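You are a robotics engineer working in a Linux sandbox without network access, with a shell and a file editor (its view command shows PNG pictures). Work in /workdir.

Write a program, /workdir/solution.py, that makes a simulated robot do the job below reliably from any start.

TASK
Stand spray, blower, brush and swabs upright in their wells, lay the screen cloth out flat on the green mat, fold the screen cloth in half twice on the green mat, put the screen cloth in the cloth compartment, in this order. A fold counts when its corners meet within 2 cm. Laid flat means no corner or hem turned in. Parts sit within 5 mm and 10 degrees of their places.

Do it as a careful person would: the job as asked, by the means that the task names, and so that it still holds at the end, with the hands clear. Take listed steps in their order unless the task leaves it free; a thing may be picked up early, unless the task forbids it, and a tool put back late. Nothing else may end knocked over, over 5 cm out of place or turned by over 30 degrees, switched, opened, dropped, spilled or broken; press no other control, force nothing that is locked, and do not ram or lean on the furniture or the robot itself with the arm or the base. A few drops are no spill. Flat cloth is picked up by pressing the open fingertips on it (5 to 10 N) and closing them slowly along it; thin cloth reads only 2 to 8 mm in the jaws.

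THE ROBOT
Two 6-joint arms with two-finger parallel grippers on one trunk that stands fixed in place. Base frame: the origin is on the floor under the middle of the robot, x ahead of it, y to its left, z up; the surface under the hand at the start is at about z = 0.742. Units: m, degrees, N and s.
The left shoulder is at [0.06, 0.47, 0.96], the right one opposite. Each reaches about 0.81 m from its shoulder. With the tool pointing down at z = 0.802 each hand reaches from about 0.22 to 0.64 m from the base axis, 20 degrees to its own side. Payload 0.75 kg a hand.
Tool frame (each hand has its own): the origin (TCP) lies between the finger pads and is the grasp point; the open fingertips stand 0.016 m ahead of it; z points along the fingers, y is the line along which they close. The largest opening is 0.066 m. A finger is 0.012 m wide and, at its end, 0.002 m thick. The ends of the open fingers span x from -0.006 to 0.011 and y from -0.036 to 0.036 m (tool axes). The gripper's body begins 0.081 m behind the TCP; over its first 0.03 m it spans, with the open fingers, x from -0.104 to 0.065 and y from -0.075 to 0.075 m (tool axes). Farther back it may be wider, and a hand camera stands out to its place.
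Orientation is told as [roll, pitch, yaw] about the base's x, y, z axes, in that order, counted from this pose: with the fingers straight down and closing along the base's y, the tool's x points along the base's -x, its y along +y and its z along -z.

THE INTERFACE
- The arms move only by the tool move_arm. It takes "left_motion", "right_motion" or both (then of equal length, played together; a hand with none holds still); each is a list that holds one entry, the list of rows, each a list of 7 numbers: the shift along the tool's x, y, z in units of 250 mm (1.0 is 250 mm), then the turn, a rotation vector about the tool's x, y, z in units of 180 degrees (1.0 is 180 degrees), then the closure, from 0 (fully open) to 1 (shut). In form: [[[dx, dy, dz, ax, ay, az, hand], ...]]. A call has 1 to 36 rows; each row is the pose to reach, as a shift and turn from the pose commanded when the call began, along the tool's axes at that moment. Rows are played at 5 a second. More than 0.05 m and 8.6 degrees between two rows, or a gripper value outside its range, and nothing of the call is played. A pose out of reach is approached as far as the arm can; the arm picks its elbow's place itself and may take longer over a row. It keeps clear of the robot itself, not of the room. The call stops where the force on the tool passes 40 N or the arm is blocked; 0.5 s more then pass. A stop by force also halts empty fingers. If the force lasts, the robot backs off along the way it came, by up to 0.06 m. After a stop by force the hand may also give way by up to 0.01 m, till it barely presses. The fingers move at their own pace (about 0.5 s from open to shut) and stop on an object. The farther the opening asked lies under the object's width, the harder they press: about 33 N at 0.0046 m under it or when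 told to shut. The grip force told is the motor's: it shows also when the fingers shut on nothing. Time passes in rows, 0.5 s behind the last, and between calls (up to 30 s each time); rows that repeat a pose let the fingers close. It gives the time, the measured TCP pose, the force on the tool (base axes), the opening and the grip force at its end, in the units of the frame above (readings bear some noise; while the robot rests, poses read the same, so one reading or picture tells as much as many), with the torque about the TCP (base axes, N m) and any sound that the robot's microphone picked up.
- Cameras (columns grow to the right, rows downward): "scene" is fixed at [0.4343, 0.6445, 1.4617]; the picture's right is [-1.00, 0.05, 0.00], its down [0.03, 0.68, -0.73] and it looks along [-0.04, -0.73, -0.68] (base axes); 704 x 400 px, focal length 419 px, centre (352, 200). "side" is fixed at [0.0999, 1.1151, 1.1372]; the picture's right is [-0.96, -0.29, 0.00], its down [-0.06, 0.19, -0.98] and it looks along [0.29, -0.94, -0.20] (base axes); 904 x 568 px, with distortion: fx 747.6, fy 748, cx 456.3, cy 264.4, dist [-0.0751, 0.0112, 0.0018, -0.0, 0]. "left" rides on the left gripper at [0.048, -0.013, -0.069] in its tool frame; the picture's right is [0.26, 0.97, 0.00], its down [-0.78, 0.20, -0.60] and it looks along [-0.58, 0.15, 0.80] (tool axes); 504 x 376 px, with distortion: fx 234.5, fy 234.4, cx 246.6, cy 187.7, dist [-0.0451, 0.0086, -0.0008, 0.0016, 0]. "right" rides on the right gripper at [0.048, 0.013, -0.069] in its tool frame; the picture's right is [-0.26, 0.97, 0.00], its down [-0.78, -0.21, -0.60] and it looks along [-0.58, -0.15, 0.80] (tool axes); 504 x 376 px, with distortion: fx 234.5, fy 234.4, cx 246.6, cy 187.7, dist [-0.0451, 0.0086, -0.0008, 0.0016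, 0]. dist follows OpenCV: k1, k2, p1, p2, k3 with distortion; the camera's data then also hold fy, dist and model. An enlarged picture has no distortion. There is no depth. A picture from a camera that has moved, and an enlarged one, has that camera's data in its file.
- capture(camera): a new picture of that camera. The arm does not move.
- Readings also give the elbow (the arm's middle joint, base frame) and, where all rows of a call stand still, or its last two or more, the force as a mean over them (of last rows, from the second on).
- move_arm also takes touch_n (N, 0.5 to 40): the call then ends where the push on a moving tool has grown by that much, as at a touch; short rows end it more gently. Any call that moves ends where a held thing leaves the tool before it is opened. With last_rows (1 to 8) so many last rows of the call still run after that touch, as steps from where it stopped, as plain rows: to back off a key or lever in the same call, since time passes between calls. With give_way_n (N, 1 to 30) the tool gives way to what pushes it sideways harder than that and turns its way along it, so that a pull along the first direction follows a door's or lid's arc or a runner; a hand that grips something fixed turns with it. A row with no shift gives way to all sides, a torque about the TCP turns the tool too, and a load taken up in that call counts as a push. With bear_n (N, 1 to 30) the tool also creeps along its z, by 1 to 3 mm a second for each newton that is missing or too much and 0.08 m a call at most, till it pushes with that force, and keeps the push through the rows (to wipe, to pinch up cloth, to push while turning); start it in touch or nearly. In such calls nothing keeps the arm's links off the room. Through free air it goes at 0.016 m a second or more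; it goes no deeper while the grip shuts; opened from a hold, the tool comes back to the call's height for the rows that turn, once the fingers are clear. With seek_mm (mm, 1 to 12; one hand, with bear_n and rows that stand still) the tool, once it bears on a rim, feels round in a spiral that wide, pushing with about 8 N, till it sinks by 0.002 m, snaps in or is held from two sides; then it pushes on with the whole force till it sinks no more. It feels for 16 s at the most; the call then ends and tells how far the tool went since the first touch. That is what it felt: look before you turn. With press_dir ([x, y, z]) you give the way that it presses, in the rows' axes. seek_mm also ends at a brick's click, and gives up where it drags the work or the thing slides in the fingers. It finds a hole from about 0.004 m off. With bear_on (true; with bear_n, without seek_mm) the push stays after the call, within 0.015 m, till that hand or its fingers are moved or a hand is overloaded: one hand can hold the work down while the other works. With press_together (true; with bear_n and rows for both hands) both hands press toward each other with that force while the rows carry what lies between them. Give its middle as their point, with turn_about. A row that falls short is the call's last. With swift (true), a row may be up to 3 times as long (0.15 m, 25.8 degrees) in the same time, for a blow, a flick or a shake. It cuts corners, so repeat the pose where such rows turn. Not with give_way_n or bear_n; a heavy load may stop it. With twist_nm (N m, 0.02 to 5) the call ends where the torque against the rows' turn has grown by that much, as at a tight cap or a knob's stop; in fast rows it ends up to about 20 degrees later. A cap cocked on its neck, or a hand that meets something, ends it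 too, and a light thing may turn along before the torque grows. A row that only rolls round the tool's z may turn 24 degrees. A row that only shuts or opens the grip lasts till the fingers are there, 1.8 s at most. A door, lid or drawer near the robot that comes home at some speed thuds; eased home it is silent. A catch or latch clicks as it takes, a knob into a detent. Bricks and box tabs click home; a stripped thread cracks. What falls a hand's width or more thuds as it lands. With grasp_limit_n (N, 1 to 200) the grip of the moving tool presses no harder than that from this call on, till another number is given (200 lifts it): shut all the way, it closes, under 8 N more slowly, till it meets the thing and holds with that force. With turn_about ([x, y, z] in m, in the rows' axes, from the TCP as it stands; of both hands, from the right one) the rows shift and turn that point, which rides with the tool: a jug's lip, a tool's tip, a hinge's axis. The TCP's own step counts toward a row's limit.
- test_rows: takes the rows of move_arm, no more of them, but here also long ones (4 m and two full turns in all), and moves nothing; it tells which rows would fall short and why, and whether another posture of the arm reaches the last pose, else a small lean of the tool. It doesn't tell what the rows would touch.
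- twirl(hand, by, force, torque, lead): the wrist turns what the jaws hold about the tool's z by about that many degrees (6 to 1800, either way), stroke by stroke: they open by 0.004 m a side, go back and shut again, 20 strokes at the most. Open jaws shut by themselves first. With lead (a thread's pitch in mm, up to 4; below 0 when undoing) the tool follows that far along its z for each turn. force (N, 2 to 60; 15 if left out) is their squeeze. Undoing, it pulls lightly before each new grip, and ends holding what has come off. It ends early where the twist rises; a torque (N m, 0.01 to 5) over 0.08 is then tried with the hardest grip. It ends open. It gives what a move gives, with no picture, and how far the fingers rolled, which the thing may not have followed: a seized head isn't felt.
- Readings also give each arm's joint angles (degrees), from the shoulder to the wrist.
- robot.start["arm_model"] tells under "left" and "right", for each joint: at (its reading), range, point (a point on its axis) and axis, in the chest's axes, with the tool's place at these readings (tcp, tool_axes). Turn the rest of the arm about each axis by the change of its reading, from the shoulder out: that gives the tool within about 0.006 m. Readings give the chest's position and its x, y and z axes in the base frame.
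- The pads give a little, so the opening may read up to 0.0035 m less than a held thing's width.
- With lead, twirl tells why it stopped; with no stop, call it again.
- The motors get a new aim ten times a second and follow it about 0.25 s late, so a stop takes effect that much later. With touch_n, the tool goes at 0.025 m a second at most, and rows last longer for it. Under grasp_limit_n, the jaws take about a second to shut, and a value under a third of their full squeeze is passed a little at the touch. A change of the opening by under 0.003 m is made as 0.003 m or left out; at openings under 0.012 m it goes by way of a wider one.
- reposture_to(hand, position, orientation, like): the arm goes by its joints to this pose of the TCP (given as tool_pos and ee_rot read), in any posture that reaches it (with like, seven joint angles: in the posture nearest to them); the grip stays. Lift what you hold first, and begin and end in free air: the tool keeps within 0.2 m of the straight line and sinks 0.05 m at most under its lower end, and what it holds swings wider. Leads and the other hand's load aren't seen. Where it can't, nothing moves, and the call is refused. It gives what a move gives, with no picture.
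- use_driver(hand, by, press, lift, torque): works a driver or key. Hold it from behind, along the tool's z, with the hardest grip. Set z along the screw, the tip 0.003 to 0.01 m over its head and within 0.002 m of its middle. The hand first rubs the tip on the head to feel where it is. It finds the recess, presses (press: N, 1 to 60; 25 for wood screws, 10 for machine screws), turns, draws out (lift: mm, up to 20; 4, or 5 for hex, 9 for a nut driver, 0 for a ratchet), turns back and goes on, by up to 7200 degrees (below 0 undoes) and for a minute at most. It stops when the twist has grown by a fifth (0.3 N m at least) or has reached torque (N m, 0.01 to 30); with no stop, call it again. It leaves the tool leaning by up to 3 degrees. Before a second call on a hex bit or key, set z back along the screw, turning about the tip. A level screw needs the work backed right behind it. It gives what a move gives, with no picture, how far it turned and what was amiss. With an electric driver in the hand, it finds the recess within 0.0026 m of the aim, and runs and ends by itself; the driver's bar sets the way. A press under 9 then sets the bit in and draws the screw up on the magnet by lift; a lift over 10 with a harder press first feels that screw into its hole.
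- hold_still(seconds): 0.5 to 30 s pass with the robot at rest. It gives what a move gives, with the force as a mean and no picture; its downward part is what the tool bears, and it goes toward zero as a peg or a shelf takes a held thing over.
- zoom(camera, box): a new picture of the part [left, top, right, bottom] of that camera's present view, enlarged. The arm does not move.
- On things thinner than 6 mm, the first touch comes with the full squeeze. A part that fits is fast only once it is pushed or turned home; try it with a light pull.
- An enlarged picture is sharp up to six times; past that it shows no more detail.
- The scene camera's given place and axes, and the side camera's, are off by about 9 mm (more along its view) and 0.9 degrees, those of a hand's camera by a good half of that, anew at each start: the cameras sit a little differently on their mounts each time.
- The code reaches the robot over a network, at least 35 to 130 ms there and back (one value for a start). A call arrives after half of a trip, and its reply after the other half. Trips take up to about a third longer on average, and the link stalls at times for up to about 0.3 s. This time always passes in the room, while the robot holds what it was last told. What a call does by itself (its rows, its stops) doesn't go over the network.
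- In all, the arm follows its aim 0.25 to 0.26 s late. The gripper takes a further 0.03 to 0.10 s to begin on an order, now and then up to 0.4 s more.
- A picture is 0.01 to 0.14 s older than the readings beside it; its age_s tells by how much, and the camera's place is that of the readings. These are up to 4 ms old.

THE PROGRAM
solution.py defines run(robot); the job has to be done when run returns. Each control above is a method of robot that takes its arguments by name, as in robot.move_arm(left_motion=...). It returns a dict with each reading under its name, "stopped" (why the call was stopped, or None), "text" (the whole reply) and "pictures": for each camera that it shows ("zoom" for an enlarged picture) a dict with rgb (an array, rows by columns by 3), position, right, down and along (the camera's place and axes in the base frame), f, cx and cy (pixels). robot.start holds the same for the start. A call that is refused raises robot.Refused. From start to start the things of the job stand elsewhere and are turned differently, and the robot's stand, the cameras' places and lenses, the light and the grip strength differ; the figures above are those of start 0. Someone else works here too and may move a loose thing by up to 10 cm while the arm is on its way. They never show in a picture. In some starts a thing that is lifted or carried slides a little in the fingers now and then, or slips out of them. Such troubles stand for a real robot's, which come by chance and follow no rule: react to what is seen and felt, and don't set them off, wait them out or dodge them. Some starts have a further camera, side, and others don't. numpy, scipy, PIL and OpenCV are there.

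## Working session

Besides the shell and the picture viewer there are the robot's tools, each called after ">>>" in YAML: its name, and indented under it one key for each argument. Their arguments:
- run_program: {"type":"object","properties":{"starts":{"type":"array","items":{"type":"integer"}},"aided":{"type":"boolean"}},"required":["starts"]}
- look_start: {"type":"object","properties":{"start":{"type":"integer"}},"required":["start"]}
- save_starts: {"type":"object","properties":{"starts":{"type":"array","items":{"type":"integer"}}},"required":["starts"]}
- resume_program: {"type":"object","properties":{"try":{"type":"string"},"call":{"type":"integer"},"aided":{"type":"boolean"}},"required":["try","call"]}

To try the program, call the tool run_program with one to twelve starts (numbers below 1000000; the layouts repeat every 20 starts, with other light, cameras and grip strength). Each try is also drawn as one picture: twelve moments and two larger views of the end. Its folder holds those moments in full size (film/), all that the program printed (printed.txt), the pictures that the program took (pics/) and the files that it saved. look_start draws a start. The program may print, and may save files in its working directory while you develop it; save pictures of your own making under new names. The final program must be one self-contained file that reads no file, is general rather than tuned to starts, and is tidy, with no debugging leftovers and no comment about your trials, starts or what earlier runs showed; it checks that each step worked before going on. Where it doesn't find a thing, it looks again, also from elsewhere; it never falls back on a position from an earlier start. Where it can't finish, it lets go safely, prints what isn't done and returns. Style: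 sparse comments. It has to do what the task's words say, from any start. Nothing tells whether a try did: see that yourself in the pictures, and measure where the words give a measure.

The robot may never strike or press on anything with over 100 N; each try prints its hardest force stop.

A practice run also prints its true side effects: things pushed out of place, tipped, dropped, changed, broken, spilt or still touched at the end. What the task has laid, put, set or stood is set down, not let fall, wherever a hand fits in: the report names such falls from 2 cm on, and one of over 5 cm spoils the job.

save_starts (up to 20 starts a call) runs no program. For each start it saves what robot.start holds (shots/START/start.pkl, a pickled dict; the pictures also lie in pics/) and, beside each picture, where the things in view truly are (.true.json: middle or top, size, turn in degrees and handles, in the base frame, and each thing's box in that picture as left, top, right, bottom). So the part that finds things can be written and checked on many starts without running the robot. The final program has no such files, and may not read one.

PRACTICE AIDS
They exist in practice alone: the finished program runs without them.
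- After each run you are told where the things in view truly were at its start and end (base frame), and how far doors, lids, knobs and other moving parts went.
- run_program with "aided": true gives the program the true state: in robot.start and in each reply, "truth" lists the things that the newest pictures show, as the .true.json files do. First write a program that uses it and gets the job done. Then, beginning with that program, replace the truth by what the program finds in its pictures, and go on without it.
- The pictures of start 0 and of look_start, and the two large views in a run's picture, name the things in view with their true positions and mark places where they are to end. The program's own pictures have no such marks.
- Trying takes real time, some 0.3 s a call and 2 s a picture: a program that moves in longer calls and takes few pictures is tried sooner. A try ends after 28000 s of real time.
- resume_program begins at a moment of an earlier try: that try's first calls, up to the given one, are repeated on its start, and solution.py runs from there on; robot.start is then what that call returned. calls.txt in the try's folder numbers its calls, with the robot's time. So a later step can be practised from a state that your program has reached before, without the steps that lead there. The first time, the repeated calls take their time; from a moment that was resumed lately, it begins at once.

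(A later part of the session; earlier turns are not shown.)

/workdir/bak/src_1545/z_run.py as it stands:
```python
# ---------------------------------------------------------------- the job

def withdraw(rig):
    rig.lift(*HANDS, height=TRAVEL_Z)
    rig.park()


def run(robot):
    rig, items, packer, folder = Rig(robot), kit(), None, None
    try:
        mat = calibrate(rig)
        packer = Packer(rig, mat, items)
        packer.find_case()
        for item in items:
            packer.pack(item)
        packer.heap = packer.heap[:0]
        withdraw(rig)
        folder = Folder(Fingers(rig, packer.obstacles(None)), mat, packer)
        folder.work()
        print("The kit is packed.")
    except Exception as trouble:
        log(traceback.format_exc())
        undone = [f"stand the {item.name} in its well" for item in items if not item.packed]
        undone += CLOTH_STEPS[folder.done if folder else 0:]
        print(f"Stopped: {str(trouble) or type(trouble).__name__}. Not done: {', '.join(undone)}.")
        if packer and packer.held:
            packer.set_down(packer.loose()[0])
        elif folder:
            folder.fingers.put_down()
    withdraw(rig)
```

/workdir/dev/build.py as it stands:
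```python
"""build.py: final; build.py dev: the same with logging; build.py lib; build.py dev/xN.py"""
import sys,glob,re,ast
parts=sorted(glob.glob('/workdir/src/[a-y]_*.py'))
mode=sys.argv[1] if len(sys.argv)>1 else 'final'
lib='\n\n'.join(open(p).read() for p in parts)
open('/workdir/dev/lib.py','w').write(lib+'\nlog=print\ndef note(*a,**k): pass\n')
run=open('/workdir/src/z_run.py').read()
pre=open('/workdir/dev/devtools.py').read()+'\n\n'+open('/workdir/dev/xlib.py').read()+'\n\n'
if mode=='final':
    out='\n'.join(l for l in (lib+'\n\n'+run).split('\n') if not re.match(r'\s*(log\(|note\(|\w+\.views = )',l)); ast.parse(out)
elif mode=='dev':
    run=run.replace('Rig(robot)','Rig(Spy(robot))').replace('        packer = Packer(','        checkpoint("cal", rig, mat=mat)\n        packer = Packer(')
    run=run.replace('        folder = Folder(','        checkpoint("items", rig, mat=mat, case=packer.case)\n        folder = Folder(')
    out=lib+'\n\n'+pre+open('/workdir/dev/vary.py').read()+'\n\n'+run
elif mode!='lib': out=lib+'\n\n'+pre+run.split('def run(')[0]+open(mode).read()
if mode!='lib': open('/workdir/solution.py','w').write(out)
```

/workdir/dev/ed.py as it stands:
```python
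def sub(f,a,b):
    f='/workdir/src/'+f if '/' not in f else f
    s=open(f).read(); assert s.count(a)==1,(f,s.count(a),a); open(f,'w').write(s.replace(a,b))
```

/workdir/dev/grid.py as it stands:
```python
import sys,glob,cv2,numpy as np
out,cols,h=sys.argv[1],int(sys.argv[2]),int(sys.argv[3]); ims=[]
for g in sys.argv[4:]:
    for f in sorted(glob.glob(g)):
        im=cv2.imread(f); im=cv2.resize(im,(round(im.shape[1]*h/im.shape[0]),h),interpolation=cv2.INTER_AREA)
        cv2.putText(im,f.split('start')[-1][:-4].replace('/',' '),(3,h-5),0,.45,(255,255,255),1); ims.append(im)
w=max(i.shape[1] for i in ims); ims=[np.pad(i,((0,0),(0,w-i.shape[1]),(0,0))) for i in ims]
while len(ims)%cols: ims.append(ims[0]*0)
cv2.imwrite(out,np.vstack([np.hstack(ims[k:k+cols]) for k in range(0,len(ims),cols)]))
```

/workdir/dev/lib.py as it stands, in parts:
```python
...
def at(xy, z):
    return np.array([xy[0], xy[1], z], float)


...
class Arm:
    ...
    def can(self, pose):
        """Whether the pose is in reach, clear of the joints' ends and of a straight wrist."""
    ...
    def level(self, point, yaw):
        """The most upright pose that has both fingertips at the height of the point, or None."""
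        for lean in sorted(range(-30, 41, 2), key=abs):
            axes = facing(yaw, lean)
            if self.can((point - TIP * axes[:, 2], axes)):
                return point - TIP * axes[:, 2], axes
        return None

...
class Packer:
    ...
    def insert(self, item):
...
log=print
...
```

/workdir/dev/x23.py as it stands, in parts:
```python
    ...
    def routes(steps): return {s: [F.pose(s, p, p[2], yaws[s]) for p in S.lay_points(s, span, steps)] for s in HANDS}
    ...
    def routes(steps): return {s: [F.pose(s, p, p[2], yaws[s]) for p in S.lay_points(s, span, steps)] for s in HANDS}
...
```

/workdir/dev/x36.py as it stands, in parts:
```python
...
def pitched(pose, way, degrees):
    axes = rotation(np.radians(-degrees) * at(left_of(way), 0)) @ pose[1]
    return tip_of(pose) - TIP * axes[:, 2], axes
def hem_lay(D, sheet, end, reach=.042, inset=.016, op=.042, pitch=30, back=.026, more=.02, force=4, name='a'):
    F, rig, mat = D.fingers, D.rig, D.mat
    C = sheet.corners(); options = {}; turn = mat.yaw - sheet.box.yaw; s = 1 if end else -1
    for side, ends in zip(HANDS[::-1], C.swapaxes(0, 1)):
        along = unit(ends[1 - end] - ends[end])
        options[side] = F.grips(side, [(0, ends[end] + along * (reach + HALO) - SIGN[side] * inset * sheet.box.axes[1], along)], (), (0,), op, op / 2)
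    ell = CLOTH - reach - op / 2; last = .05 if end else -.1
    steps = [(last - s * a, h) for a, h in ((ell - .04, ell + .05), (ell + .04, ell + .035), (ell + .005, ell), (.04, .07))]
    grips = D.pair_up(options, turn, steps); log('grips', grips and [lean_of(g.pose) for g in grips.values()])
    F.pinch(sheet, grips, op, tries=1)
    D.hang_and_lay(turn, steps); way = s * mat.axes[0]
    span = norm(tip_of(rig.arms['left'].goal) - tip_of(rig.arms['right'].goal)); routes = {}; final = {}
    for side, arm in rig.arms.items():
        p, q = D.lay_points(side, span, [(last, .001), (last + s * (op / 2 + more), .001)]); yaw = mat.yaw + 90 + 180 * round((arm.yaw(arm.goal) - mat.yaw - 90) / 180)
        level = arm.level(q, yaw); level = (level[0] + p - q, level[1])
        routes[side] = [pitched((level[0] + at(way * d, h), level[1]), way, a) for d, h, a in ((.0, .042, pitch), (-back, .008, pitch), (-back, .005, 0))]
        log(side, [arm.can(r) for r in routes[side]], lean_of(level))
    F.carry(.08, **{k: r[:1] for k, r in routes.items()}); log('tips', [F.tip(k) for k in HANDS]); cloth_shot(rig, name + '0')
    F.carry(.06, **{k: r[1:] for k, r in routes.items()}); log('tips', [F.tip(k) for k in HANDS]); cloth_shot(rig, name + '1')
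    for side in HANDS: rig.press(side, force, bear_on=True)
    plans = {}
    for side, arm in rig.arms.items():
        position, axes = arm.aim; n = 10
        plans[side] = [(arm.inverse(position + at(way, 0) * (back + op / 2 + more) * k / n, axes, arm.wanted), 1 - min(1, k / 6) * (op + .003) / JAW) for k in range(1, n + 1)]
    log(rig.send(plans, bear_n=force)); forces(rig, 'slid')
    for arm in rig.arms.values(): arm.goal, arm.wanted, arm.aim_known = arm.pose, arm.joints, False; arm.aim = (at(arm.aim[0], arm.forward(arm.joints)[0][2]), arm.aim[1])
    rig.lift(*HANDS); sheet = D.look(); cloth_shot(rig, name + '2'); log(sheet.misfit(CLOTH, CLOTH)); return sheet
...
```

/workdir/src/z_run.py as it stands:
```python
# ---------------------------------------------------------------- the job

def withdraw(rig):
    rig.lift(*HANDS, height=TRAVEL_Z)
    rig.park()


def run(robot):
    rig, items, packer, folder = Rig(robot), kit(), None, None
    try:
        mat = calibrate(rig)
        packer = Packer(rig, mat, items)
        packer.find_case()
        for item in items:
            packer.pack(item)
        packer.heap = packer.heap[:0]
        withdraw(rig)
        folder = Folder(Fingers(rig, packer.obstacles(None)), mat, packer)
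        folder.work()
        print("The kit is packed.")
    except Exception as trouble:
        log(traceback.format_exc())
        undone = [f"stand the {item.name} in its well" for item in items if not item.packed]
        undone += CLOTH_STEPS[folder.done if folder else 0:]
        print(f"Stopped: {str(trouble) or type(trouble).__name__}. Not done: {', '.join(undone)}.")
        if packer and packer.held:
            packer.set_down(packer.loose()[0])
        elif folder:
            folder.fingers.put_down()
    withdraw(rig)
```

View /workdir/tmp/g.png

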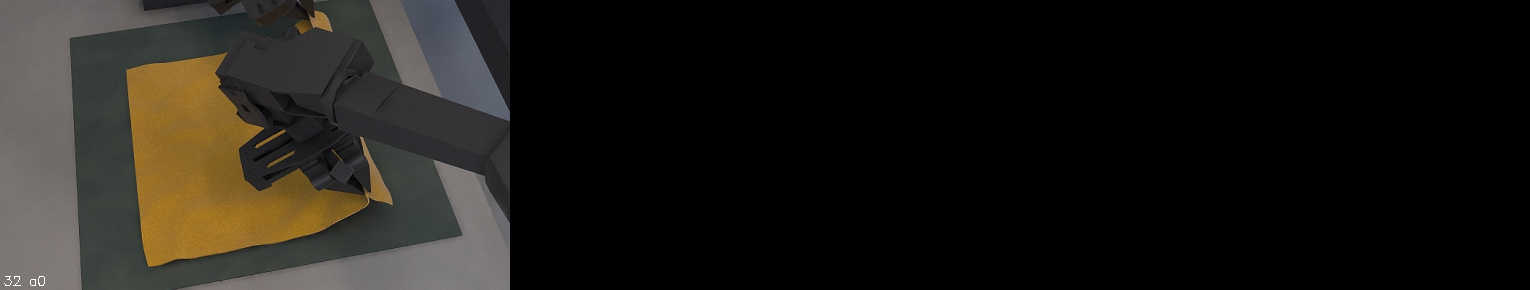

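```bash
cd /workdir; python3 - <<'E'
import sys; sys.path.insert(0,'dev')
from ed import sub
sub('dev/x36.py',"""        routes[side] = [pitched((level[0] + at(way * d, h), level[1]), way, a) for d, h, a in ((.0, .042, pitch), (-back, .008, pitch), (-back, .005, 0))]
""","""        for tilt in range(pitch, -1, -3):
            routes[side] = [pitched((level[0] + at(way * d, h), level[1]), way, a) for d, h, a in ((.0, .036, tilt), (-back, .008, tilt), (-back, .005, 0))]
            if all(arm.can(r) for r in routes[side]): break
        log('tilt', tilt)
""")
sub('dev/x36.py',"back=.026","back=.02")
E
python3 dev/build.py dev/x36.py
```

```text
(no output)
```

>>> resume_program:
  try: "039_start32"
  call: 323
  aided: true

```text
start 32: the program ran to its end; ended at 687 s after 85 calls; force stops 0; side effects: none; picture: runs/076_start32/film.png
truly, at the start (base frame, m): spray bottle middle [0.671, 0.18, 0.799], turned -5.0 degrees; air blower middle [0.531, 0.235, 0.802], turned -98.0 degrees; dust brush middle [0.54, 0.17, 0.795], turned -102.0 degrees; swab tube middle [0.41, 0.357, 0.784], turned 119.0 degrees; screen cloth middle [0.33, 0.152, 0.759], its own corners [[0.305, 0.256, 0.741], [0.335, 0.163, 0.741], [0.421, 0.034, 0.743], [0.272, 0.184, 0.772]], 20% lying open; green mat top [0.46, -0.12, 0.742], turned 90.0 degrees; cloth compartment top [0.386, -0.455, 0.744], turned -90.0 degrees; kit case middle [0.42, -0.455, 0.754], turned -90.0 degrees; network lead middle [0.376, 0.45, 0.743]
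truly, at the end (base frame, m): spray bottle middle [0.522, -0.381, 0.803], turned -52.0 degrees; air blower middle [0.521, -0.436, 0.806], turned -113.0 degrees; dust brush middle [0.522, -0.489, 0.799], turned -126.0 degrees; swab tube middle [0.52, -0.532, 0.788], turned 78.0 degrees; screen cloth middle [0.447, -0.105, 0.745], its own corners [[0.55, 0.041, 0.743], [0.562, -0.239, 0.743], [0.317, -0.259, 0.743], [0.314, 0.039, 0.743]], 80% lying open; green mat top [0.46, -0.12, 0.742], turned 90.0 degrees; cloth compartment top [0.386, -0.455, 0.744], turned -90.0 degrees
```

```bash
cd /workdir; cat runs/076*/log.txt | grep -v "plan\|shift\|_look" | cut -c1-220; python3 dev/grid.py tmp/g.png 3 290 runs/076*/[ab][012].png
```

```text
VARIANT 3
grips [np.float64(0.0), np.float64(0.0)]
pinched [('right', 0.0022), ('left', 0.0022)]
span 0.26767961531491447 [0.0022, 0.0022]
n02_hung c 344 t 596.7 w 58 [[0.562, 0.051, 0.791], [0.544, -0.237, 0.776], [0.543, -0.254, 0.982], [0.559, 0.03, 0.992]] 0.07  [0.0022, 0.0022] 
tilt 24
left [np.True_, np.True_, np.True_] 0.0
tilt 30
right [np.True_, np.True_, np.True_] 0.0
tips [array([0.354, 0.037, 0.782]), array([ 0.354, -0.231,  0.78 ])]
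a0 [[586, 48, 743], [587, -244, 743], [336, -249, 762], [341, 47, 760]]  [0.0022, 0.0022]
tips [array([0.373, 0.037, 0.749]), array([ 0.375, -0.231,  0.747])]
a1 [[586, 48, 743], [587, -244, 743], [350, -249, 743], [351, 47, 743]]  [0.0022, 0.0022]
None
slid [([14.7, -13.4, 9.9], [0.328, 0.031, 0.76], 0.0435), ([15.2, 6.7, 11.2], [0.328, -0.227, 0.76], 0.0435)] 614.2
a2 [[577, 50, 743], [578, -244, 743], [281, -241, 744], [283, 40, 743]] FLAT sides [0, 0, 3, -13] z [1, 1, 2, 1] top 15 [0.0656, 0.0656]
(np.float64(0.013917937983602469), np.float64(0.014338710842028316))
grips [np.float64(0.0), np.float64(19.999999999999996)]
pinched [('right', 0.0022), ('left', 0.0086)]
span 0.27004999616407427 [0.0086, 0.0022]
n04_hung c 385 t 661.7 w 213 [[0.325, 0.042, 1.0], [0.319, -0.254, 0.989], [0.315, -0.263, 0.78], [0.331, 0.032, 0.777]] 0.08  [0.0086, 0.0022] 
tilt 18
left [np.True_, np.True_, np.True_] 26.0
tilt 30
right [np.True_, np.True_, np.True_] 0.0
tips [array([0.502, 0.039, 0.776]), array([ 0.502, -0.232,  0.779])]
b0 [[519, 47, 756], [530, -248, 763], [279, -258, 745], [274, 39, 743]]  [0.0088, 0.0022]
tips [array([0.483, 0.037, 0.749]), array([ 0.483, -0.232,  0.749])]
b1 [[507, 48, 743], [516, -249, 743], [279, -258, 745], [274, 39, 743]]  [0.0086, 0.0022]
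None
slid [([-25.8, 14.8, 10.4], [0.543, 0.035, 0.761], 0.0458), ([-21.2, -7.9, 9.3], [0.544, -0.225, 0.759], 0.045)] 679.5
b2 [[550, 41, 743], [562, -239, 743], [317, -259, 743], [314, 39, 743]]  [0.0659, 0.0654]
(np.float64(0.06770097619019003), np.float64(0.00798007588241056))
```

View /workdir/tmp/g.png

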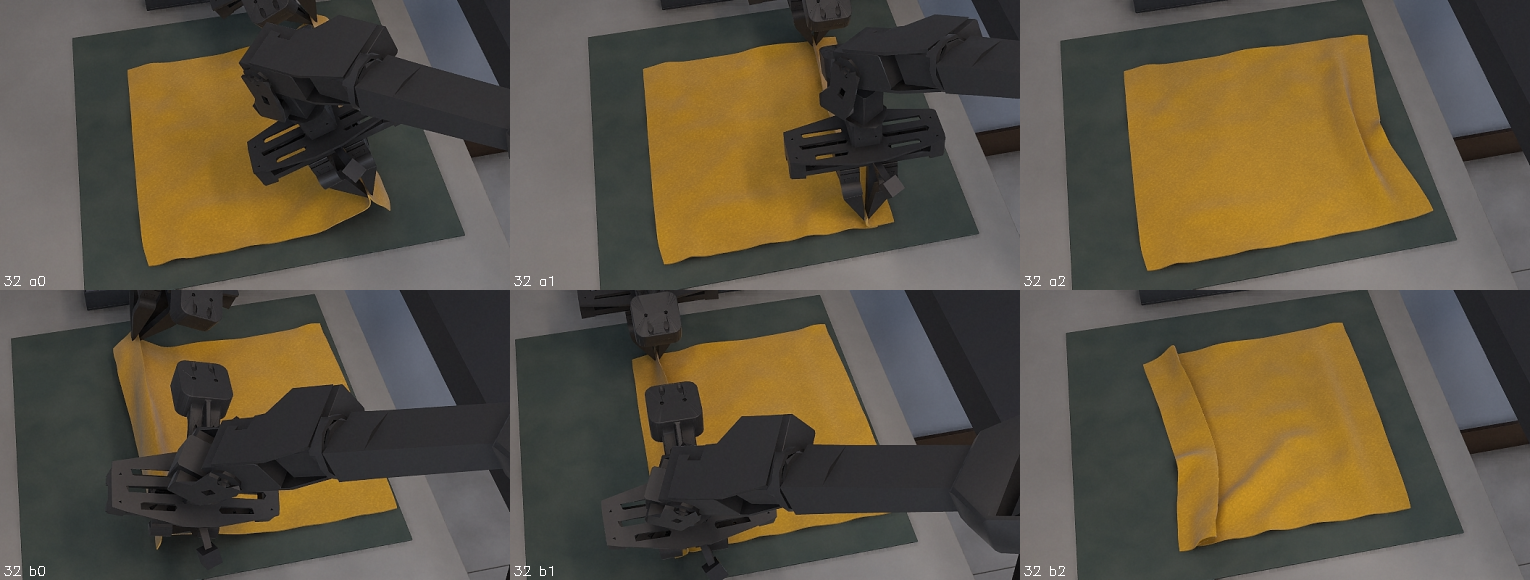

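```bash
cd /workdir; python3 dev/sm.py runs/060_* | grep "^[0-9]" | cut -c1-260; python3 dev/grid.py tmp/g.png 8 210 $(ls runs/063_start67/n*_look.png | head -12) $(ls runs/063_start70/n*_look.png | head -20)
```

```text
35 .2 D p2 .32 W331 .32 D p0 p2 .44 W375 p2 .57 p2 
36 .26 D p2 .26 W261 .27 D p2 .42 W316 .43 D p3 .46 W366 p2 .67 p2 
37 .18 D p4.2 .19 W108 .2 D p1 .38 W357 p3.6 .42 p2 .81 p2/2 
38 .21 D p3.6 .28 W262 .29 D p2 .51 W371 p2 .65 p2 
39 .19 D p6.8 .32 W229 .34 D p2 .33 W278 .35 D p2 .39 W384 p2 .65 .66 D p6.8 LOST:draw_out>carry .22 D p2 .28 W233 .28 D p2 .41 W364 p2 .54 p2 .57 ! p0/2 p2 .68 D p2 .3 W323 .31 D p2 .41 W372 p2 .48 .49 D p2 .33 W227 .33 D p2 .33 W311 .34 D p1 .36 W399 p3 .45 
43 .19 D p3 .26 W235 .27 D p2 .45 W381 p0 p2 .57 p2 
45 .2 D p2 .37 W322 .41 D p6.1 .35 W340 .37 D p3.1 .29 W340 .31 D p2 .33 W373 p2 .44 p1 
49 .23 D p6.8 .28 W271 .28 D p1 .42 W370 p2 .66 p2 
```

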